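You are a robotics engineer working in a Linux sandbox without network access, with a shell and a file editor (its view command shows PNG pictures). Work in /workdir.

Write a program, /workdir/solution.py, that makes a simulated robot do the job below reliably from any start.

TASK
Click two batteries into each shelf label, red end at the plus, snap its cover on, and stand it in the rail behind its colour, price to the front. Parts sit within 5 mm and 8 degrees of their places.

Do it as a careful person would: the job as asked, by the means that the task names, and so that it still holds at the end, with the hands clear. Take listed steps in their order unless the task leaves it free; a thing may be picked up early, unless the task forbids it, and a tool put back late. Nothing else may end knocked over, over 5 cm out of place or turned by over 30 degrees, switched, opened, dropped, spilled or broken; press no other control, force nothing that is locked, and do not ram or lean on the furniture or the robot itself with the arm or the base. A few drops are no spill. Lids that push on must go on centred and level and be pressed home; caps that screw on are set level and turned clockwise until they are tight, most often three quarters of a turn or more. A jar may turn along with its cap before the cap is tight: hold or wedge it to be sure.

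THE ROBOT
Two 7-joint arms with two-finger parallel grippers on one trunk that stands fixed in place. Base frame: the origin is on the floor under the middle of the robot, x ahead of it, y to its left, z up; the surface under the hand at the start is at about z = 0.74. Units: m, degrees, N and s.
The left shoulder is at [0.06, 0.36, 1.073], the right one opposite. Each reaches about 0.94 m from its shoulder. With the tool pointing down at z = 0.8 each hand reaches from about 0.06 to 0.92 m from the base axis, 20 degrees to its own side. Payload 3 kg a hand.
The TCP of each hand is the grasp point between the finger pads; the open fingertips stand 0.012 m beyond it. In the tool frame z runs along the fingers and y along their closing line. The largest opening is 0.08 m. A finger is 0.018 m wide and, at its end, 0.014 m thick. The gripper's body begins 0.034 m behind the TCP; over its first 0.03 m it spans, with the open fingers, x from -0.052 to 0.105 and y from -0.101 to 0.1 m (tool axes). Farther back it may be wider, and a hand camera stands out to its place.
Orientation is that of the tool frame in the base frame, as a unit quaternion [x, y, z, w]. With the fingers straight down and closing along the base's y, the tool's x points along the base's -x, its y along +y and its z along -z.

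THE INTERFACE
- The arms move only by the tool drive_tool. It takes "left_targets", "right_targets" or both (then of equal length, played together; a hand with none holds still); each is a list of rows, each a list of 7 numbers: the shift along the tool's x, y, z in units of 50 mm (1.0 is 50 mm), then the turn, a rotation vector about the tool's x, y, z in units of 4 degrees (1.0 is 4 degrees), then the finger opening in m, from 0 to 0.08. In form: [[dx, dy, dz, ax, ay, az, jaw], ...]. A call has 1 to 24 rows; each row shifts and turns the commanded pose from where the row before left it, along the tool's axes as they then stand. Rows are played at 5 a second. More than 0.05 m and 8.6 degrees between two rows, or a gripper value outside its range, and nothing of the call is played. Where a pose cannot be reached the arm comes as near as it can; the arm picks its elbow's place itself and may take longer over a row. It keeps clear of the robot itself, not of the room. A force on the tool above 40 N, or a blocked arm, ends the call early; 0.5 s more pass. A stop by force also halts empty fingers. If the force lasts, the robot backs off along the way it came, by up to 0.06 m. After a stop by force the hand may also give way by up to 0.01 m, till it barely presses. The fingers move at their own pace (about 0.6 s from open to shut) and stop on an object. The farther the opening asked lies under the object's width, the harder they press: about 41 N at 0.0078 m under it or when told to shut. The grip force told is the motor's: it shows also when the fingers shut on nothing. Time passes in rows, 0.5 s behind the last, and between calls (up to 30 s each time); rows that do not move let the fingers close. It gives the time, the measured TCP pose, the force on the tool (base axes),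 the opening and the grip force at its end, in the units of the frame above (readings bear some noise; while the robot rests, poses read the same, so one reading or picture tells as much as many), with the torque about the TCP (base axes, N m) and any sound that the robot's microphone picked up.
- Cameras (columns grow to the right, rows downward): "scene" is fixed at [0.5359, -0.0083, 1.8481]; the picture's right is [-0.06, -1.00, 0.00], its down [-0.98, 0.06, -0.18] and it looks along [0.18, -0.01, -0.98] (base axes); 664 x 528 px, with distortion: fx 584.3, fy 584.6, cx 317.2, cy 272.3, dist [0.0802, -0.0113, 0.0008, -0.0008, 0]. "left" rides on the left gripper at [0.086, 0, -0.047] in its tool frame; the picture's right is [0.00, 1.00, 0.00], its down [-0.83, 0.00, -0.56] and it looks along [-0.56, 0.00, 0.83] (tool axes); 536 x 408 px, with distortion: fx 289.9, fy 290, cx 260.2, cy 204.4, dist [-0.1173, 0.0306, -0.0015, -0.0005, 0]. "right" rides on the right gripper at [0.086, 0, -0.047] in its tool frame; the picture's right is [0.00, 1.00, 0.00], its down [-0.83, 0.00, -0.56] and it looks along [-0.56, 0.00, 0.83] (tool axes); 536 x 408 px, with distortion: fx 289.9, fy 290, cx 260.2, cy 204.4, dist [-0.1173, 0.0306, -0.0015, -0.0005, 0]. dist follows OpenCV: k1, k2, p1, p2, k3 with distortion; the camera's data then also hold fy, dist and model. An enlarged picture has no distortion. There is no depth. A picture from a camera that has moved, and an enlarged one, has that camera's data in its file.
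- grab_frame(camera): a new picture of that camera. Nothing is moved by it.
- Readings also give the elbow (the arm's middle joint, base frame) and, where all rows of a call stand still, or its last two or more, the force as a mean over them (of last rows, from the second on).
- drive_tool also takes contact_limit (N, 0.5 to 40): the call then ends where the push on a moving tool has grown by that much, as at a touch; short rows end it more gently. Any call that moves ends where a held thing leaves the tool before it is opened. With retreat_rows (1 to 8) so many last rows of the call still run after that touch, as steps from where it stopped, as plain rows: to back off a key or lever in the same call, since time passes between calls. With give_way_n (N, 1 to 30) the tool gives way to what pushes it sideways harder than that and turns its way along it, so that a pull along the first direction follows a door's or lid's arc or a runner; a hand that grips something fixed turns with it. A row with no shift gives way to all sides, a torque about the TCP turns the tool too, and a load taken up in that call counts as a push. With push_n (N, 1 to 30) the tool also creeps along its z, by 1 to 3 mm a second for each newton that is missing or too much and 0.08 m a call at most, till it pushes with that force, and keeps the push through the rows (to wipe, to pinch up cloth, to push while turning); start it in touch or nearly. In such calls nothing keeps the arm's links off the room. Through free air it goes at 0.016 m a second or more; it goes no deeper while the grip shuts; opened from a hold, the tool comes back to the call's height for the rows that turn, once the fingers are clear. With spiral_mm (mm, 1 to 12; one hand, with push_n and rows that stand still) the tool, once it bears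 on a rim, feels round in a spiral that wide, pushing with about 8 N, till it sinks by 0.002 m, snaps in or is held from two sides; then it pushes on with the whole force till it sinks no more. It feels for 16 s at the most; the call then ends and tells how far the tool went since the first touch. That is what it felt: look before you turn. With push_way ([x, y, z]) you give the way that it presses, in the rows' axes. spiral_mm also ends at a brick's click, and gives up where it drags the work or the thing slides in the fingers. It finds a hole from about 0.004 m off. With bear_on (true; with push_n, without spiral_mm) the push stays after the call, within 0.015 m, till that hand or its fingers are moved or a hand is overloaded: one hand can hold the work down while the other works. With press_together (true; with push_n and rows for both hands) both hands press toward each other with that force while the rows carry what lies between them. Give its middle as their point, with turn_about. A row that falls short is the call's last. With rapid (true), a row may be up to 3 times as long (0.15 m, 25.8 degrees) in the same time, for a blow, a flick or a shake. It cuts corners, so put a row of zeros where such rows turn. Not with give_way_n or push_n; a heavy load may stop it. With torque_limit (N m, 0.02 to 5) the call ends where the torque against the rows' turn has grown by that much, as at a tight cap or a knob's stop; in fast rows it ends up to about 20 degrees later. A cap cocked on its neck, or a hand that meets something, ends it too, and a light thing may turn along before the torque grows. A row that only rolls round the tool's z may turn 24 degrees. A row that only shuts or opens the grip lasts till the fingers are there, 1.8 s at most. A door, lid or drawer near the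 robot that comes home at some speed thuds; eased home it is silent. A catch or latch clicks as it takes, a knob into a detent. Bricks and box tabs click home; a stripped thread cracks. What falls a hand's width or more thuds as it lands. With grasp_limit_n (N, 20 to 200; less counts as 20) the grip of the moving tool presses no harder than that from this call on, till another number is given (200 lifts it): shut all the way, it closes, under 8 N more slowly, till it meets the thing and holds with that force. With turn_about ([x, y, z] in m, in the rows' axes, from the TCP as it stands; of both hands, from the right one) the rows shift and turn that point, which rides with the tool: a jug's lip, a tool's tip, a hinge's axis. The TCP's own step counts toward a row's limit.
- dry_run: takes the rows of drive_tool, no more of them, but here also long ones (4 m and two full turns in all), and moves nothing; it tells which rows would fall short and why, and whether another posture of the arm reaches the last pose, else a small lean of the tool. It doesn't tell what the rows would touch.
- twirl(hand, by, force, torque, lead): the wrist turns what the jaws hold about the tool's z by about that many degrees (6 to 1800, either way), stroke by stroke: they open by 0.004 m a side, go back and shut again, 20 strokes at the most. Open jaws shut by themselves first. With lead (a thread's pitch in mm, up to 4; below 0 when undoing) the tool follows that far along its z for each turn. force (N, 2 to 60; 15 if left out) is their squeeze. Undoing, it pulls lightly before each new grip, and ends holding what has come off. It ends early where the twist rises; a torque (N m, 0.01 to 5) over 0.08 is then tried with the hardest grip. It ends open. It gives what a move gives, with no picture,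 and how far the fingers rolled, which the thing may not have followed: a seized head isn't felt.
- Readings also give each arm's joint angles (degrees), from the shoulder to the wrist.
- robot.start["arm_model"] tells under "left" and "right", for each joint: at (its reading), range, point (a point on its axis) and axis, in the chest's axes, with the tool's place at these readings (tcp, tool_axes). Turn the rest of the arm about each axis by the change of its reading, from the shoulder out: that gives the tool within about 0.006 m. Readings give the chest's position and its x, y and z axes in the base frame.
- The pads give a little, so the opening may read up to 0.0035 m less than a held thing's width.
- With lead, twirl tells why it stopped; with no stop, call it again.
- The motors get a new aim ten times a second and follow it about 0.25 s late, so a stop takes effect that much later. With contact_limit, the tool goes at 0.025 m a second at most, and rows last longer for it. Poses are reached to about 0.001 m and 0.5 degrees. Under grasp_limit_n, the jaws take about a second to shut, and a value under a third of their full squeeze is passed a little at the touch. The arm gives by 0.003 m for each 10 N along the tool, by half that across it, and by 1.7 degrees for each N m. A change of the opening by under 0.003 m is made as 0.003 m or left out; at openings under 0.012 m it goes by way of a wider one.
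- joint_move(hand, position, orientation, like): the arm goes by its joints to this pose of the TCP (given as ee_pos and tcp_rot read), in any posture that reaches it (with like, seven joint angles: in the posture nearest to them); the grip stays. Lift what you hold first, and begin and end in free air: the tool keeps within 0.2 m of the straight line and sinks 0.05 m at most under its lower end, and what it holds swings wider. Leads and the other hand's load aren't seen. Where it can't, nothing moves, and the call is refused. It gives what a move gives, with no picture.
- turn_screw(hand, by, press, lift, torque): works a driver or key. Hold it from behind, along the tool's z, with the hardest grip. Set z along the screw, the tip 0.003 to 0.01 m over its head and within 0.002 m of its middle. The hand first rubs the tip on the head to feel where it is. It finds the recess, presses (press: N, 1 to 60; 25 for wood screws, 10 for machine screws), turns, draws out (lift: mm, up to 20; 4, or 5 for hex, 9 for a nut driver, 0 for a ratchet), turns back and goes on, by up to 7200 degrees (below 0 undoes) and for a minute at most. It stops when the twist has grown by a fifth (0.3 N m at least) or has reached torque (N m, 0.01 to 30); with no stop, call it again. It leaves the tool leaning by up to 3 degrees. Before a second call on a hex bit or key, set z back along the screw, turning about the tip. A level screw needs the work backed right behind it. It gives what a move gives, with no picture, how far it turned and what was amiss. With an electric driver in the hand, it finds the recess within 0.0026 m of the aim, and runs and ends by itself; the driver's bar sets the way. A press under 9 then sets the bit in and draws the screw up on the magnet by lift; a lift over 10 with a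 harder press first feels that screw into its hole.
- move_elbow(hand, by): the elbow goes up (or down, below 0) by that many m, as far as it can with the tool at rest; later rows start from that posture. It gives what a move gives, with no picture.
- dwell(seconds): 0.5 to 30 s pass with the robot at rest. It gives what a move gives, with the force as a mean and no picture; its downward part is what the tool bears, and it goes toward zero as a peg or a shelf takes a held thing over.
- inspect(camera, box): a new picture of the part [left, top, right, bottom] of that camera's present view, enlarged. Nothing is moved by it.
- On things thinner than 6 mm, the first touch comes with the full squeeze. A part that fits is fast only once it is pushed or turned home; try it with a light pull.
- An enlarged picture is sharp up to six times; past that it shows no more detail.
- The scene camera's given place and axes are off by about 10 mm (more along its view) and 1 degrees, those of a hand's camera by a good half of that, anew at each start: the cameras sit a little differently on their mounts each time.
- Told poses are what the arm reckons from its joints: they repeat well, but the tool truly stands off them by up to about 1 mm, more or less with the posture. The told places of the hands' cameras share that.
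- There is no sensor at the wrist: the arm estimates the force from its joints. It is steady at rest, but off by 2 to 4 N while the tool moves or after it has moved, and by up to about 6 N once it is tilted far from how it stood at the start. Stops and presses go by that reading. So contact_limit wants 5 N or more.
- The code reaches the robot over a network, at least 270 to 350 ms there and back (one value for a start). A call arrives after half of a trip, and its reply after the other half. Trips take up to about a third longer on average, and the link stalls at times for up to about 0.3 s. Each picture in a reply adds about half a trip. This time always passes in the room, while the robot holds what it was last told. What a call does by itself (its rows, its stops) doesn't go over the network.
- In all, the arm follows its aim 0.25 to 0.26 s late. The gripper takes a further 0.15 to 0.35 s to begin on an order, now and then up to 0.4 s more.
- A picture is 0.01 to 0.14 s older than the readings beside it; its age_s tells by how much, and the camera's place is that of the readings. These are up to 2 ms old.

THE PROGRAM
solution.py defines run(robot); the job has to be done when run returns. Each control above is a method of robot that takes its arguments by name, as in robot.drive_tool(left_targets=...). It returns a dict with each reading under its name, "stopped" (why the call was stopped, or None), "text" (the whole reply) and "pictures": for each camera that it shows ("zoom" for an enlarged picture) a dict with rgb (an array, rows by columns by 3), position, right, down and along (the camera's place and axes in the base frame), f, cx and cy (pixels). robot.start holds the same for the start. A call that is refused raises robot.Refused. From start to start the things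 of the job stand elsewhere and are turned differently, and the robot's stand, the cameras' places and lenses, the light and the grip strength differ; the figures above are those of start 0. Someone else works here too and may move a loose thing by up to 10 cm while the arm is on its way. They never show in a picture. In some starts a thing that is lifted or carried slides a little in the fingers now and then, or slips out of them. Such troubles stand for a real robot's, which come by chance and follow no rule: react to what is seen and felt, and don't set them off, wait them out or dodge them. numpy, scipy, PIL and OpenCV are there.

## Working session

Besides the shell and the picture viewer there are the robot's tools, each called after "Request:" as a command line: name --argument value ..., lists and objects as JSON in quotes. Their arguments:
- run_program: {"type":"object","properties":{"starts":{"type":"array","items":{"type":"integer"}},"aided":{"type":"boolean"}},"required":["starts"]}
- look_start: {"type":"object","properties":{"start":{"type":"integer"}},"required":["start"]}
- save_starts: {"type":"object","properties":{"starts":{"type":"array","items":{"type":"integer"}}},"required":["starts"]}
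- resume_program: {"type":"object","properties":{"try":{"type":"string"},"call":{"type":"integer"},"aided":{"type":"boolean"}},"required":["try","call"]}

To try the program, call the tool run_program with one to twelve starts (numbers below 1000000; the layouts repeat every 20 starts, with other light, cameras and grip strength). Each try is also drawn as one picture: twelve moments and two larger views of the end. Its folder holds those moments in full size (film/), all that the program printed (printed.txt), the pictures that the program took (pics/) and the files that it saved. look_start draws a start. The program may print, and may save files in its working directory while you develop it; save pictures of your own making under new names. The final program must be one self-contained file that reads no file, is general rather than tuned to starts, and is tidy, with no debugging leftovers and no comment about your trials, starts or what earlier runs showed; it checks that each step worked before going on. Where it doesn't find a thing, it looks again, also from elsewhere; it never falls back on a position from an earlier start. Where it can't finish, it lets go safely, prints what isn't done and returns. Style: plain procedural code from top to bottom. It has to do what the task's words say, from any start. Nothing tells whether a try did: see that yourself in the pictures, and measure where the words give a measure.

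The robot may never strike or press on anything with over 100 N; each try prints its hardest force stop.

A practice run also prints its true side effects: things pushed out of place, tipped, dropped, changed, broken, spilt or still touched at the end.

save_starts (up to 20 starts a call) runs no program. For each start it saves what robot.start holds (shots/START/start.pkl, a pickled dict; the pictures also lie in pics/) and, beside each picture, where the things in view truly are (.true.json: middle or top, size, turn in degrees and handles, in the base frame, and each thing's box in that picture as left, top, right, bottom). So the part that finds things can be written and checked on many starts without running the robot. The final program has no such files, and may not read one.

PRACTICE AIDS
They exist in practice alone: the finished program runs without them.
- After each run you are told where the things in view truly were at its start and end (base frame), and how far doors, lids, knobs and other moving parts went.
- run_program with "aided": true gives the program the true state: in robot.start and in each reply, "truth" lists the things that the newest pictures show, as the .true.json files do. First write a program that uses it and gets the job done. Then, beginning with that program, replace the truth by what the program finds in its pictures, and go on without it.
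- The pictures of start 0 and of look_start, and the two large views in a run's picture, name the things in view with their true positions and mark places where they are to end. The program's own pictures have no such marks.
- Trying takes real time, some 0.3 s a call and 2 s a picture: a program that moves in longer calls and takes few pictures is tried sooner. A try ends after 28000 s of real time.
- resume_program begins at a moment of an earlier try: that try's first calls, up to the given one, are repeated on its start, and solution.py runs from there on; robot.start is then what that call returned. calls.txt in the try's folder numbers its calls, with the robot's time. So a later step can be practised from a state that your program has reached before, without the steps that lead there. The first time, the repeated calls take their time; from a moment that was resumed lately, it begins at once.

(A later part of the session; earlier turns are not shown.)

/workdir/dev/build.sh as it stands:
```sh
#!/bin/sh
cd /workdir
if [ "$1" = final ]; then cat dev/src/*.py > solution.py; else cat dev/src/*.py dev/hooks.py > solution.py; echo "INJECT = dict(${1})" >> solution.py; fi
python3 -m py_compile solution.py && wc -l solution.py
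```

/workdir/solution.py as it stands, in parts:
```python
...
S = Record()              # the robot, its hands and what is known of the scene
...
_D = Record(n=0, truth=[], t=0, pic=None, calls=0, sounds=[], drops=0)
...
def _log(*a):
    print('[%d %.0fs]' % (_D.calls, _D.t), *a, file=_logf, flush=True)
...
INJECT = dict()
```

```bash
cd /workdir/runs; for s in 1051 1047; do echo "=== $s"; n=$(grep -n "not in sight" 068_start$s/log.txt | head -1 | cut -d: -f1); m=$(grep -n "has slipped" 068_start$s/log.txt | head -1 | cut -d: -f1); sed -n "$((m-3)),$((m+45))p" 068_start$s/log.txt | cut -c1-200; echo ...; sed -n "$((n-2)),$((n+22))p" 068_start$s/log.txt | cut -c1-200; done
```

```text
=== 1051
[173 353s]   way right margin 1.00 grasp [  3.    0.   14.3 180.    0.  180. ] seat [ 565.  -170.   748.2   90.     0.     0. ]
[174 355s]   * drive_tool ['right_targets'] stopped in row 6 (right hand): the held thing left the tool; the commanded pose is now the measured one ['stopped in row 6 (right hand): the held thing left
[175 357s]   * dwell [] None []
[176 358s] !! SETBACK the teal label has slipped out of the right hand [0.99, 0.99]
[176 358s] == recover 
[179 368s]   * joint_move [] None []
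[179 368s]   swung right [-29. -26.  19. 158.  11.  48. -19.]
[179 368s] == survey 
[181 371s] look 36 left q [ 16.  11.   9. 124.  -2.  45.  41.]
[183 374s] look 37 left q [32. 31. 13. 93. -8. 56. 62.]
[186 380s] look 38 right q [-25.   4.  29. 134.  -3.  42.  -8.]
[188 384s] look 39 right q [-37.  10.  15. 126.  -4.  44. -35.]
[188 384s] scene board [[465.0, 800.0], [-680.0, 175.0]] 
      pink label [ 586.2 -360.4  748.2   -0.1] 
      yellow label [ 723.7 -250.5  798.2    0.3] 
      teal label [ 593.9 -228.8  748.2   13.2] 
      pink tag [ 701.2 -155.6  760.7    0.3] 
      yellow tag [ 701.7 -250.6  760.7    0.3] 
      teal tag [ 702.2 -345.6  760.7    0.3] 
      battery [633.  109.4 761.4  90.2] 
      battery [ 717.8 -343.3  767.2  -89.6] 
      battery [713.6 111.1 761.4 -90.5] 
      battery [713.2  10.  761.4  89.6] 
      cover [ 640.7 -586.9  748.2  -41.7] 
      cover [ 722.4 -510.5  748.2   -0.3]
[188 384s] == look_closer 
[190 398s]   * inspect [] None ['2.06 times; it has an f, cx and cy of its own']
[190 398s] look 40 right q [-19.  18.  18. 134. -11.  30.  28.]
[190 398s]   sight pink label [ 585.8 -360.4  748.2   -0.2   -0.    -0. ] err [-0.2 -0.4  0.7] trueyaw 90.0 tilt 0 [0.99, 0.99]
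[192 401s]   * inspect [] None ['2.05 times; it has an f, cx and cy of its own']
[192 401s] look 41 right q [ -9.  21.  21. 129. -15.  32.  31.]
[192 401s]   sight teal label [ 595.1 -229.9  748.2   13.7   -0.    -0. ] err [ 1.1 -0.9  0.7] trueyaw 104.0 tilt 0 [0.99, 0.99]
[194 405s]   * inspect [] None ['2.74 times; it has an f, cx and cy of its own']
[194 405s] look 42 right q [-29.  30.   8. 113.  -6.  38.  24.]
[194 405s]   sight cover [ 640.5 -586.1  748.2  -41.7   -0.     0. ] err [-0.5 -0.1  0.2] trueyaw -131.0 tilt 0 [1.0, 1.0]
[196 407s]   * inspect [] None ['2.28 times; it has an f, cx and cy of its own']
[196 407s] look 43 right q [-22.  38.  10.  99.  -9.  44.  26.]
[196 407s]   sight cover [ 722.5 -509.8  748.2   -0.1   -0.    -0. ] err [-0.5  0.2  0.2] trueyaw -90.0 tilt 0 [1.0, 1.0]
[198 410s]   * inspect [] None ['3.54 times; it has an f, cx and cy of its own']
[198 410s] look 44 right q [-13.  35.  15. 105. -13.  42.  28.]
[198 410s] !! SETBACK the battery is not where it was [0.0, 0.0]
[201 418s]   * inspect [] None ['3.23 times; it has an f, cx and cy of its own']
[201 418s] look 45 left q [ 25.  48.   5.  80.  -4.  52. -18.]
[201 418s]   sight battery [713.2   9.8 761.4  90.1  -0.   -0. ] err [ 0.2 -0.2  0.4] trueyaw 90.0 tilt 11 [0.89, 0.89]
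[203 420s]   * inspect [] None ['3.28 times; it has an f, cx and cy of its own']
[203 420s] look 46 left q [ 20.  30.   4. 113.  -3.  38. -18.]
[203 420s]   sight battery [633.1 110.  761.4  90.2  -0.    0. ] err [0.1 0.  0.4] trueyaw 90.0 tilt 11 [0.51, 0.85, 0.82, 0.51, 0.51]
[205 423s]   * inspect [] None ['3.31 times; it has an f, cx and cy of its own']
[205 423s] look 47 left q [ 18.  40.   3.  94.  -3.  46. -19.]
...
[370 728s]   sight pink label [ 564.8 -171.8  748.2   89.8   -0.     0. ] err [-0.2  0.2  0.7] trueyaw 180.0 tilt 0 [0.98, 0.98]
[370 728s] == bring_part pink label
[370 728s] !! SETBACK a part is not in sight [0.98, 0.98]
[370 728s] == recover 
[372 736s] == survey 
[374 739s] look 72 left q [  9.   9.  27. 129.  -6.  44.  24.]
[376 742s] look 73 left q [ 30.  36.  26.  90. -17.  59.  46.]
[379 749s] look 74 right q [-32.  -8.  27. 147.   6.  40.   5.]
[381 752s] look 75 right q [-44.   6.  10. 131.  -2.  43. -18.]
[381 752s] scene board [[465.0, 800.0], [-675.0, 175.0]] 
      pink label [ 565.2 -173.2  748.2   88.4] 
      yellow label [ 722.8 -251.3  798.2    0.4] 
      teal label [ 723.5 -346.3  798.2    0.4] 
      pink tag [ 700.  -156.5  760.7    0.4] 
      yellow tag [ 700.8 -251.5  760.7    0.4] 
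      teal tag [ 701.5 -346.5  760.7    0.4] 
      battery [633.3  10.8 761.4 -91.1] 
      cover [ 721.3 -510.9  748.2   -0.8]
[381 752s] == look_closer 
[383 768s]   * inspect [] None ['1.99 times; it has an f, cx and cy of its own']
[383 768s] look 76 right q [-12.  22.  31. 130. -22.  32.  -5.]
[383 768s]   sight pink label [ 564.7 -172.   748.2   89.5   -0.    -0. ] err [-0.3 -0.   0.7] trueyaw 180.0 tilt 0 [0.97, 0.97]
[385 772s]   * inspect [] None ['2.58 times; it has an f, cx and cy of its own']
[385 772s] look 77 right q [-28.  38.  17.  99. -15.  45. -11.]
[385 772s]   sight cover [ 722.9 -510.2  748.2   -0.3   -0.    -0. ] err [-0.1 -0.2  0.2] trueyaw -90.0 tilt 0 [1.0, 1.0]
=== 1047
[87 188s]   way left margin 0.62 grasp [ -0.    0.   10.7 180.    0.  180. ] seat [535.5  -4.2 766.8 179.8   0.   12. ]
[88 192s]   * drive_tool ['left_targets'] stopped in row 11 (left hand): the held thing left the tool; the commanded pose is now the measured one ['stopped in row 11 (left hand): the held thing left t
[89 193s]   * dwell [] None []
[90 194s] !! SETBACK the battery has slipped out of the left hand [0.95, 0.95]
[90 194s] == recover 
[93 203s]   * joint_move [] None []
[93 203s]   swung left [-37. -28.  27. 158.  17.  49. -24.]
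[93 203s] == survey 
[95 206s] look 24 left q [-37.  -1.  52. 139.   1.  41.  30.]
[97 208s] look 25 left q [-11.  23.  51. 118. -23.  50.  68.]
[100 215s] look 26 right q [  4.   0.  13. 139.  -0.  41.   2.]
[102 218s] look 27 right q [-10.  -1.  -3. 140.  -0.  41. -28.]
[102 218s] scene board [[415.0, 745.0], [-575.0, 280.0]] 
      pink label [ 534.9 -260.5  747.8   -0. ] 
      yellow label [535.2  -6.4 747.8  89.5] 
      teal label [ 537.7 -126.2  747.8   -6.3] 
      pink tag [648.1 -56.2 760.3   0.3] 
      yellow tag [ 648.6 -151.1  760.3    0.3] 
      teal tag [ 649.1 -246.1  760.3    0.3] 
      battery [582.  209.7 761.   89.5] 
      battery [661.8 211.  761.  -91. ] 
      battery [532.  -32.5 766.8 178.9] 
      battery [581.5 111.4 761.  -90. ] 
      battery [ 510.5   47.3  761.  -152. ] 
      cover [ 685.2 -442.7  747.8  -68.2] 
      cover [ 474.5 -425.9  747.8  -76.3] 
      cover [ 581.2 -510.6  747.8    0. ]
[102 218s] == look_closer 
[104 233s]   * inspect [] None ['2.22 times; it has an f, cx and cy of its own']
[104 233s] look 28 right q [  5.  12.   6. 142.  -3.  25.  23.]
[104 233s]   sight pink label [ 535.9 -259.7  747.8   -0.1    0.    -0. ] err [-0.1  0.3  0.3] trueyaw 90.0 tilt 0 [0.99, 0.99]
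[106 235s]   * inspect [] None ['2.15 times; it has an f, cx and cy of its own']
[106 235s] look 29 right q [ 14.  18.  12. 133.  -7.  30.  25.]
[106 235s]   sight teal label [ 538.6 -125.7  747.8   -6.3    0.    -0. ] err [-0.4  0.3  0.3] trueyaw 84.0 tilt 0 [0.98, 0.98]
[108 238s]   * inspect [] None ['2.29 times; it has an f, cx and cy of its own']
[108 238s] look 30 right q [ 22.  26.  15. 120. -11.  35.  28.]
[108 238s]   sight yellow label [535.   -6.2 747.8  89.8   0.    0. ] err [ 0.  -0.2  0.3] trueyaw 180.0 tilt 0 [0.97, 0.96]
[110 242s]   * inspect [] None ['2.29 times; it has an f, cx and cy of its own']
[110 242s] look 31 right q [-10.  19.  -5. 130.   4.  30.  17.]
[110 242s]   sight cover [ 582.6 -509.8  747.8    0.    -0.     0. ] err [-0.4  0.2 -0.2] trueyaw -90.0 tilt 0 [1.0, 1.0]
[112 245s]   * inspect [] None ['2.30 times; it has an f, cx and cy of its own']
[112 245s] look 32 right q [ -5.  30.  -2. 111.   2.  39.  19.]
[112 245s]   sight cover [ 688.4 -443.7  747.8  -68.4    0.     0. ] err [-0.6  0.3 -0.2] trueyaw 21.0 tilt 0 [1.0, 1.0]
[114 248s]   * inspect [] None ['2.29 times; it has an f, cx and cy of its own']
[114 248s] look 33 right q [ -5.   4.  -4. 155.   1.  21.  19.]
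[114 248s]   sight cover [ 475.4 -424.9  747.8  -76.1    0.     0. ] err [-0.6  0.1 -0.2] trueyaw -166.0 tilt 0 [1.0, 1.0]
[116 252s]   * inspect [] None ['2.92 times; it has an f, cx and cy of its own']
[116 252s] look 34 right q [ 18.  24.  16. 124. -11.  34.  28.]
[116 252s] !! SETBACK the battery is not where it was [0.53, 0.53, 0.86, 0.88, 0.44, 0.44]
...
[394 748s]   sight pink label [ 512.4 -209.6  747.8   91.4   -0.     0. ] err [-0.6  0.4  0.3] trueyaw -179.0 tilt 0 [0.99, 0.99]
[394 748s] == bring_part pink label
[394 748s] !! SETBACK a part is not in sight [0.99, 0.99]
[394 748s] == recover 
[397 757s]   * joint_move [] None []
[397 757s]   swung left [-37. -28.  27. 157.  17.  49. -24.]
[397 757s] == survey 
[399 760s] look 77 left q [-26. -12.  55. 147.  16.  41.   2.]
[401 762s] look 78 left q [ -4.  25.  56. 118. -26.  51.  52.]
[404 768s] look 79 right q [ 42. -18. -35. 156. -16.  41.  36.]
[406 772s] look 80 right q [ 30. -16. -58. 149. -20.  42.   4.]
[406 772s] scene board [[415.0, 745.0], [-575.0, 275.0]] 
      pink label [ 511.8 -209.7  747.8   90.5] 
      yellow label [ 671.9 -149.3  797.8    0.3] 
      teal label [ 672.4 -244.3  797.8    0.3] 
      pink tag [649.4 -54.4 760.3   0.3] 
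      yellow tag [ 649.9 -149.4  760.3    0.3] 
      teal tag [ 650.4 -244.4  760.3    0.3] 
      battery [661.6 109.6 761.   88.6] 
      cover [ 682.5 -441.5  747.8  -68.2]
[406 772s] == look_closer 
[408 788s]   * inspect [] None ['2.06 times; it has an f, cx and cy of its own']
[408 788s] look 81 right q [ 59.  14. -38. 144.  20.  26. -34.]
[408 788s]   sight pink label [ 512.3 -209.9  747.8   91.6    0.     0. ] err [-0.7  0.1  0.3] trueyaw -179.0 tilt 0 [0.98, 0.97]
[410 792s]   * inspect [] None ['2.52 times; it has an f, cx and cy of its own']
```

```bash
cd /workdir/runs; sed -n 284,322p 068_start1046/log.txt | cut -c1-330; grep -l "force on the tool passed" */log.txt | tr '\n' ' '; echo; grep -h -B3 "force on the tool passed" 05*/log.txt 06*/log.txt | cut -c1-170 | tail -40
```

```text
[278 537s] == stand_in_rail teal label
[281 544s]   * inspect [] None ['1.18 times; it has an f, cx and cy of its own']
[281 544s] look 51 right q [-33.  48.  48. 103. -57.  42.  44.]
[281 544s]   load teal label change [ 0.8 -0.1 -0.4  0.   0.5 -0.2] [ 722.6 -244.9  824.6 -173.6   89.3 -173.9] err [ 0.1  0.2 -0.5] trueyaw 90.0 tilt 90 [0.89] w 0.0592
[281 544s]   sight teal tag [ 702.3 -244.8  760.     0.    -0.    -0. ] err [ 0.3  0.3 -0. ] trueyaw -90.0 tilt 0 [1.0, 0.95]
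[285 550s]   feel short 0.5 off [-0.1 -0.1 -0.5 -0.1 -0.2  0. ] F 0.5
[287 553s] == check_standing teal label
[289 555s]   * inspect [] None ['1.89 times; it has an f, cx and cy of its own']
[289 555s] look 52 right q [-39.  40.  53. 112. -53.  41.  45.]
[289 555s]   sight teal tag [ 702.2 -244.3  760.     0.2   -0.     0. ] err [-0.1  0.7 -0. ] trueyaw -90.0 tilt 0 [1.0, 1.0]
[289 555s]   stands [ 724.3 -244.7  797.5    0.    90.     0. ] err [-1.2  0.3 -0.5] trueyaw 90.0 tilt 93 rel [-0.7 -0.7  1.7  0.2  3.6 -0.2] [0.86]
[289 555s] == lay_out pink label
[291 559s]   * inspect [] None ['1.81 times; it has an f, cx and cy of its own']
[291 559s] look 53 right q [-38.  39.  49. 123. -48.  40.  67.]
[291 559s]   sight pink label [ 573.6 -234.1  747.5  -23.3   -0.     0. ] err [ 0.6 -0.1 -0. ] trueyaw 67.0 tilt 0 [0.97, 0.91]
[295 565s]   feel short 0.0 off [-0.1  0.1 -0.   0.1  0.3  0.1] F -1.1
[296 567s]   closed to 0.0585
[296 567s]   closed right pink label 0.0585
[297 568s]   way right margin 1.00 grasp [  3.    0.   14.3 180.    0.  180. ] seat [ 565.  -167.5  747.5   90.     0.     0. ]
[299 573s]   * inspect [] None ['1.77 times; it has an f, cx and cy of its own']
[299 573s] look 54 right q [-35.  54.  59. 120. -67.  49. -24.]
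[299 573s]   load pink label change [ 0.7 -0.1 -0.8  0.2 -0.5 -0.1] [ 566.4 -133.1  778.6   89.4   -0.3   -0.1] err [ 0.3 -0.1  0.1] trueyaw 179.0 tilt 0 [0.99] w 0.0585
[303 579s]   * drive_tool ['right_targets'] stopped in row 1 (right hand): the force on the tool passed its limit at 40 N (the readings are from after the stop); the commanded pose is now the measured one ['stopped in row 1 (right hand): the force on the tool passed its limit at 40 N (the readings are from after the stop); the c
[304 581s]   * dwell [] None []
[304 581s]   feel short 1.0 off [ 0.6  0.2 -1.  -0.2 -0.3 -0.1] F 0.0
[306 584s] == bring_part pink label
[308 593s]   * joint_move [] None []
[308 593s]   swung right [-25. -26.  14. 158.   8.  48. -17.]
[310 597s]   * inspect [] None ['2.32 times; it has an f, cx and cy of its own']
[310 597s] look 55 left q [ 18.  46.   6.  88.  -6.  47. -64.]
[310 597s]   sight battery [712.7 110.1 760.7  89.9  -0.    0. ] err [-0.3  0.1 -0.3] trueyaw 90.0 tilt 11 [0.94, 0.94]
[314 603s]   feel short 0.1 off [ 0.4 -0.2 -0.1 -0.3 -0.1 -0.1] F 3.4
[315 604s]   closed to 0.0095
[315 604s]   closed left battery 0.0095
[316 606s]   way left margin 0.62 grasp [  0.   -0.   10.7  -0.    0.  180. ] seat [ 565.  -186.   766.5  180.     0.     0. ]
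[318 610s]   * inspect [] None ['1.06 times; it has an f, cx and cy of its own']
[318 610s] look 56 left q [51. 60. -9. 64.  9. 56. 41.]
[318 610s]   load battery change [-0.1  0.   0.8  0.   0.4 -0. ] [ 598.7 -186.4  795.6  179.5   -0.4   -0. ] err [ 0.7  0.6 -1.4] trueyaw 179.0 tilt 12 [0.84] w 0.0095
[318 610s]   sight pink label [ 564.5 -167.3  747.5   90.6    0.     0. ] err [-0.5  0.7 -0. ] trueyaw -180.0 tilt 0 [0.98, 0.98]
042_start99/log.txt 068_start1046/log.txt 
[299 573s]   * inspect [] None ['1.77 times; it has an f, cx and cy of its own']
[299 573s] look 54 right q [-35.  54.  59. 120. -67.  49. -24.]
[299 573s]   load pink label change [ 0.7 -0.1 -0.8  0.2 -0.5 -0.1] [ 566.4 -133.1  778.6   89.4   -0.3   -0.1] err [ 0.3 -0.1  0.1] trueyaw 179.0 tilt 0 [0.99] w 0.0585
[303 579s]   * drive_tool ['right_targets'] stopped in row 1 (right hand): the force on the tool passed its limit at 40 N (the readings are from after the stop); the comm
```

```bash
cd /workdir; cat > dev/probe.py <<'EOF'
def run(robot):
    s = robot.start
    print("stopped:", s.get("stopped"))
    print("\n".join(l for l in s.get("text", "").splitlines() if not l.startswith(("chest", "left"))))
EOF
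cp dev/probe.py solution.py; grep -B6 -A3 "force on the tool passed" runs/042_start99/log.txt | cut -c1-220; sed -n 296,306p runs/068_start1046/calls.txt
```

```text
[385 759s]   * joint_move [] None []
[385 759s]   swung right [-29. -26.  19. 158.  11.  48. -20.]
[387 763s]   * inspect [] None ['2.39 times; it has an f, cx and cy of its own']
[387 763s] look 80 left q [  8.  58.  18.  71. -31.  40. -52.]
[387 763s]   sight battery [813.  109.  761.3  90.1  -0.    0. ] err [-0.  -1.   0.3] trueyaw 90.0 tilt 11 [0.92, 0.92]
[391 770s]   feel short -0.5 off [-0.2 -0.5  0.4 -0.  -0.2  0.2] F 1.0
[392 771s]   * drive_tool ['left_targets'] stopped in row 1 (left hand): the force on the tool passed its limit at 40 N (the readings are from after the stop); the commanded pose is now the measured one ['stopped in row 
[392 771s]   closed to 0.0094
[392 771s]   closed left battery 0.0094
[393 773s]   way left margin 0.62 grasp [  0.    2.9  10.3  -0.    0.  164. ] seat [665.  -68.5 767.2 180.    0.   12. ]
296 566.9 s drive_tool
297 568.3 s drive_tool
298 572.8 s drive_tool
299 573.1 s inspect
300 574.6 s drive_tool
301 576.2 s drive_tool
302 577.6 s drive_tool
303 578.9 s drive_tool
304 580.7 s dwell
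305 582.2 s drive_tool
306 583.7 s drive_tool
```

Request:
resume_program --try "068_start1046" --call 303

```text
start 1046: the program ran to its end; ended at 579 s after 0 calls; force stops 1, the hardest at 40 N; side effects: el pink is still touched; picture: runs/069_start1046/film.png
truly, at the start (base frame, m): shelf label middle [0.573, -0.234, 0.755], turned 67.0 degrees; shelf label middle [0.594, -0.009, 0.755], turned 65.0 degrees; shelf label middle [0.586, -0.15, 0.755], turned 90.0 degrees; battery middle [0.713, 0.21, 0.761], turned -90.0 degrees; battery middle [0.713, 0.11, 0.761], turned 90.0 degrees; battery cover middle [0.73, -0.434, 0.755], turned 8.0 degrees; battery middle [0.633, 0.21, 0.761], turned 90.0 degrees; battery middle [0.633, 0.11, 0.761], turned -90.0 degrees; battery cover middle [0.639, -0.547, 0.755], turned -61.0 degrees; battery middle [0.553, 0.21, 0.761], turned -90.0 degrees; battery middle [0.553, 0.11, 0.761], turned 90.0 degrees; battery cover middle [0.557, -0.42, 0.755], turned -114.0 degrees; green kit board middle [0.633, -0.15, 0.749], turned -90.0 degrees; label rail middle [0.728, -0.15, 0.761], turned -90.0 degrees; shelf label leaflet middle [0.965, -0.187, 0.873], turned -95.0 degrees
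truly, at the end (base frame, m): shelf label middle [0.565, -0.168, 0.756], turned -180.0 degrees; shelf label middle [0.733, -0.15, 0.798], turned 90.0 degrees; shelf label middle [0.733, -0.245, 0.798], turned 90.0 degrees; battery middle [0.713, 0.21, 0.761], turned -90.0 degrees; battery middle [0.713, 0.11, 0.761], turned 90.0 degrees; battery cover middle [0.742, -0.245, 0.806], turned -90.0 degrees; battery middle [0.739, -0.245, 0.795], turned 90.0 degrees; battery middle [0.74, -0.245, 0.816], turned 90.0 degrees; battery cover middle [0.639, -0.547, 0.755], turned -61.0 degrees; battery middle [0.739, -0.15, 0.795], turned 90.0 degrees; battery middle [0.74, -0.15, 0.816], turned 90.0 degrees; battery cover middle [0.741, -0.15, 0.806], turned 90.0 degrees; green kit board middle [0.633, -0.15, 0.749], turned -90.0 degrees; label rail middle [0.728, -0.15, 0.761], turned -90.0 degrees; shelf label leaflet middle [0.965, -0.187, 0.873], turned -95.0 degrees
stopped: stopped in row 1 (right hand): the force on the tool passed its limit at 40 N (the readings are from after the stop); the commanded pose is now the measured one
time: 578.9
right_ee_pos: [0.5649, -0.1646, 0.7628]
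right_tcp_rot: [0.71, -0.704, 0.001, 0.0]
right_wrist_force: [0.4, 0.5, 0.0]
right_ft_torque: [0.11, 0.12, 0.18]
right_gripper_width: 0.0581
right_grip_force: 17.9
right_joint angles: [-36.8, 54.8, 55.1, 121.0, -69.4, 45.8, -26.1]
right_elbow: [0.3291, -0.4772, 1.2171]
right joints allow a turn about the tool's z of: [230.0, -180.0]
stops so far: 1, the hardest at 40 N
stopped in row 1 (right hand): the force on the tool passed its limit at 40 N (the readings are from after the stop); the commanded pose is now the measured one
```

```bash
cd /workdir; cp dev/final_061.py solution.py; ls runs | tail -2; ls runs/069_start1046 runs/069_start1046/film
```

```text
068_start1052
069_start1046
runs/069_start1046:
calls.txt
film
film.png
printed.txt
solution.py

runs/069_start1046/film:
00_0s.png
01_27s.png
02_56s.png
03_81s.png
04_132s.png
05_165s.png
06_197s.png
07_247s.png
08_309s.png
09_384s.png
10_478s.png
11_579s.png
```

View /workdir/runs/069_start1046/film.png

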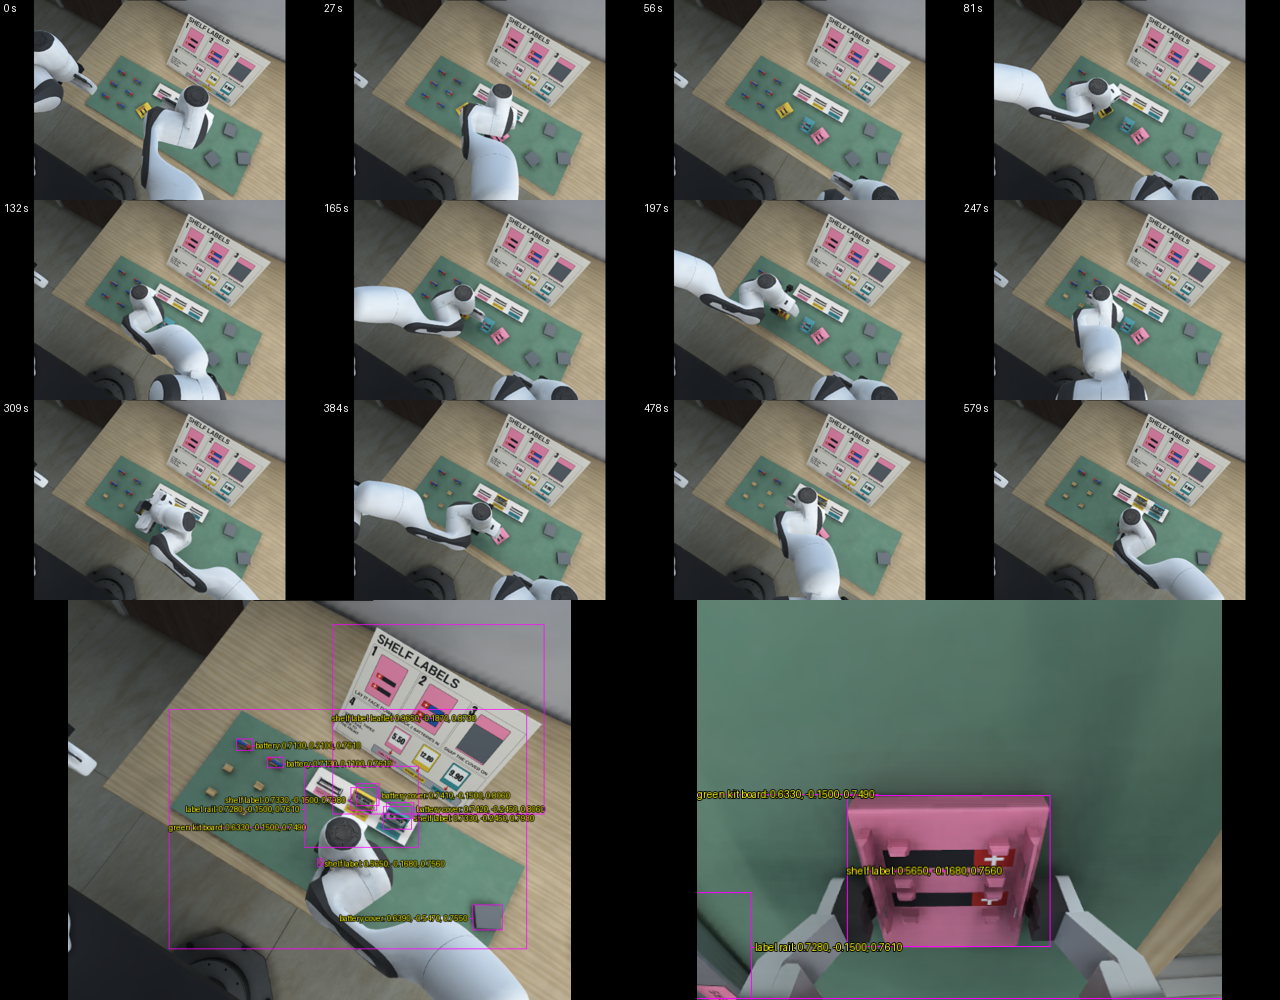

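```bash
cd /workdir; sh dev/build.sh; cat >> solution.py <<'EOF'
_inject0 = _inject
def _inject(r, kw):
    for h in S.hands:
        rows = kw.get(h.name + '_targets')
        if rows and h.load and h.load.kind == 'label' and not h.load.covered and 'contact_limit' in kw and len(rows) > 2 and _D.drops < 2:
            _D.drops += 1
            r.drive_tool(**kw)
            r.drive_tool(**{h.name + '_targets': [[0] * 6 + [min(0.08, h.span + 0.006)]]})
            out = dict(r.drive_tool(**{h.name + '_targets': [[0] * 7]}, grasp_limit_n=20)); out['stopped'] = 'INJECTED'
            _log('!! INJECT ribs, width', out[h.name + '_gripper_width'], out[h.name + '_grip_force'], out[h.name + '_ee_pos']); print('INJECT width', out[h.name + '_gripper_width'])
            return out
EOF
python3 -m py_compile solution.py
```

```text
1737 solution.py
```

Request:
run_program --starts '[1051,1045]' --aided true

```text
start 1051: the program ran to its end; ended at 1029 s after 512 calls; force stops 0; side effects: none; picture: runs/070_start1051/film.png
truly, at the start (base frame, m): shelf label middle [0.586, -0.36, 0.755], turned 90.0 degrees; shelf label middle [0.589, -0.162, 0.755], turned 167.0 degrees; shelf label middle [0.601, -0.25, 0.755], turned 86.0 degrees; battery middle [0.713, 0.11, 0.761], turned -90.0 degrees; battery middle [0.713, 0.01, 0.761], turned 90.0 degrees; battery cover middle [0.723, -0.51, 0.755], turned -90.0 degrees; battery middle [0.633, 0.11, 0.761], turned 90.0 degrees; battery middle [0.633, 0.01, 0.761], turned -90.0 degrees; battery cover middle [0.641, -0.586, 0.755], turned -131.0 degrees; battery middle [0.553, 0.11, 0.761], turned -90.0 degrees; battery middle [0.553, 0.01, 0.761], turned 90.0 degrees; battery cover middle [0.543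, -0.51, 0.755], turned -90.0 degrees; green kit board middle [0.633, -0.25, 0.749], turned -90.0 degrees; label rail middle [0.728, -0.25, 0.761], turned -90.0 degrees; shelf label leaflet middle [0.956, -0.318, 0.873], turned -99.0 degrees
truly, at the end (base frame, m): shelf label middle [0.733, -0.155, 0.798], turned 90.0 degrees; shelf label middle [0.733, -0.249, 0.798], turned 90.0 degrees; shelf label middle [0.733, -0.344, 0.798], turned 90.0 degrees; battery middle [0.739, -0.155, 0.795], turned 90.0 degrees; battery middle [0.74, -0.155, 0.816], turned 90.0 degrees; battery cover middle [0.741, -0.344, 0.805], turned -90.0 degrees; battery middle [0.739, -0.344, 0.795], turned 90.0 degrees; battery cover middle [0.741, -0.155, 0.806], turned 90.0 degrees; battery middle [0.74, -0.344, 0.816], turned 90.0 degrees; battery cover middle [0.741, -0.249, 0.805], turned -90.0 degrees; green kit board middle [0.633, -0.25, 0.749], turned -90.0 degrees; label rail middle [0.728, -0.25, 0.761], turned -90.0 degrees
INJECT width 0.0509
Looking again: the yellow label has slipped out of the right hand.
INJECT width 0.0509
Looking again: the teal label has slipped out of the right hand.
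Looking again: the cover is not where it was.
calls 508 looks 112 time 1029.0 cpu 128

start 1045: the program ran to its end; ended at 996 s after 491 calls; force stops 0; side effects: none; picture: runs/070_start1045/film.png
truly, at the start (base frame, m): shelf label middle [0.586, -0.26, 0.755], turned 90.0 degrees; shelf label middle [0.596, -0.054, 0.755], turned -2.0 degrees; shelf label middle [0.586, -0.15, 0.755], turned 90.0 degrees; battery middle [0.713, 0.21, 0.761], turned -90.0 degrees; battery middle [0.713, 0.11, 0.761], turned 90.0 degrees; battery cover middle [0.732, -0.427, 0.755], turned 31.0 degrees; battery middle [0.633, 0.21, 0.761], turned 90.0 degrees; battery middle [0.633, 0.11, 0.761], turned -90.0 degrees; battery cover middle [0.634, -0.453, 0.755], turned 15.0 degrees; battery middle [0.553, 0.21, 0.761], turned -90.0 degrees; battery middle [0.553, 0.11, 0.761], turned 90.0 degrees; battery cover middle [0.543, -0.41, 0.755], turned -90.0 degrees; green kit board middle [0.633, -0.15, 0.749], turned -90.0 degrees; label rail middle [0.728, -0.15, 0.761], turned -90.0 degrees
truly, at the end (base frame, m): shelf label middle [0.733, -0.055, 0.798], turned 90.0 degrees; shelf label middle [0.733, -0.149, 0.798], turned 90.0 degrees; shelf label middle [0.733, -0.245, 0.798], turned 90.0 degrees; battery middle [0.739, -0.055, 0.795], turned 90.0 degrees; battery middle [0.74, -0.055, 0.816], turned 90.0 degrees; battery cover middle [0.741, -0.055, 0.806], turned -90.0 degrees; battery middle [0.738, -0.245, 0.795], turned 90.0 degrees; battery middle [0.74, -0.245, 0.816], turned 90.0 degrees; battery cover middle [0.741, -0.245, 0.806], turned -90.0 degrees; battery cover middle [0.741, -0.149, 0.806], turned -90.0 degrees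; green kit board middle [0.633, -0.15, 0.749], turned -90.0 degrees
INJECT width 0.0003
Looking again: the yellow label has slipped out of the right hand.
INJECT width 0.051
Looking again: the teal label has slipped out of the right hand.
calls 487 looks 101 time 995.6 cpu 159
```

```bash
cd /workdir; sh dev/build.sh final; cd runs; for d in 070_start1051 070_start1045; do echo == $d; grep -E "INJECT|thud|SETBACK|dwell" $d/log.txt | cut -c1-200; grep -A22 "INJECT" $d/log.txt | grep -E "INJECT|label \[" | cut -c1-120; done
```

```text
1617 solution.py
== 070_start1051
[50 142s] !! INJECT ribs, width 0.0509 20.7 [0.5848, -0.1267, 0.7702]
[51 147s]   * drive_tool ['right_targets'] INJECTED []
[52 149s]   * dwell [] None []
[53 151s] !! SETBACK the yellow label has slipped out of the right hand [1.0]
[78 208s] !! SETBACK the battery is not where it was [0.0, 0.0]
[207 439s] !! INJECT ribs, width 0.0509 20.5 [0.5652, -0.1684, 0.7704]
[208 445s]   * drive_tool ['right_targets'] INJECTED []
[209 447s]   * dwell [] None []
[210 448s] !! SETBACK the teal label has slipped out of the right hand [1.0]
[289 602s] !! SETBACK the cover is not where it was [0.0, 0.0]
[50 142s] !! INJECT ribs, width 0.0509 20.7 [0.5848, -0.1267, 0.7702]
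[51 147s]   * drive_tool ['right_targets'] INJECTED []
      pink label [ 585.8 -361.   747.8   -0.2] 
      yellow label [ 585.2 -129.3  747.8   90. ] 
      teal label [ 600.9 -250.8  747.8   -3.9] 
[207 439s] !! INJECT ribs, width 0.0509 20.5 [0.5652, -0.1684, 0.7704]
[208 445s]   * drive_tool ['right_targets'] INJECTED []
      pink label [ 585.5 -361.3  747.8   -0.3] 
      yellow label [ 721.3 -252.1  797.8    0.2] 
      teal label [ 563.9 -175.2  747.8   89.4] 
== 070_start1045
[52 172s] !! INJECT ribs, width 0.0003 0.2 [0.5899, -0.0302, 0.771]
[53 178s]   * drive_tool ['right_targets'] INJECTED []
[54 180s]   * dwell [] None []
[55 182s] !! SETBACK the yellow label has slipped out of the right hand [1.0]
[212 479s] !! INJECT ribs, width 0.051 19.8 [0.5847, -0.1475, 0.772]
[213 484s]   * drive_tool ['right_targets'] INJECTED []
[214 486s]   * dwell [] None []
[215 487s] !! SETBACK the teal label has slipped out of the right hand [0.99]
[52 172s] !! INJECT ribs, width 0.0003 0.2 [0.5899, -0.0302, 0.771]
[53 178s]   * drive_tool ['right_targets'] INJECTED []
      pink label [ 587.  -261.   748.    -0.1] 
      yellow label [589.8 -29.5 748.   90.5] 
      teal label [ 586.9 -149.9  748.    -0.2] 
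[212 479s] !! INJECT ribs, width 0.051 19.8 [0.5847, -0.1475, 0.772]
[213 484s]   * drive_tool ['right_targets'] INJECTED []
      pink label [ 586.  -260.7  748.    -0.2] 
      yellow label [ 721.9 -151.6  798.     0.4] 
      teal label [ 583.1 -149.2  748.    90.3] 
```

```bash
cd /workdir; cat dev/src/*.py | cmp - solution.py && cp solution.py dev/final_071.py && cp -r dev/src dev/src_071; md5sum solution.py; grep -n -i -E "forced|inject|truth|pickle|open\(|debug" solution.py; awk 'length>120' solution.py | wc -l; diff dev/final_061.py solution.py
```

```text
37866c5e1a80409eb051fdb65bcfcb67  solution.py
0
574a575,576
>             if hand.load:
>                 note(S.robot.dwell(seconds=1))      # if the load has slipped, the fingers close in this time
579a582
>     """Fingers that have lost their load are opened at once, as they may have closed on a narrower part of it."""
582a586
>             grip(hand, hand.span + RELEASE)
```

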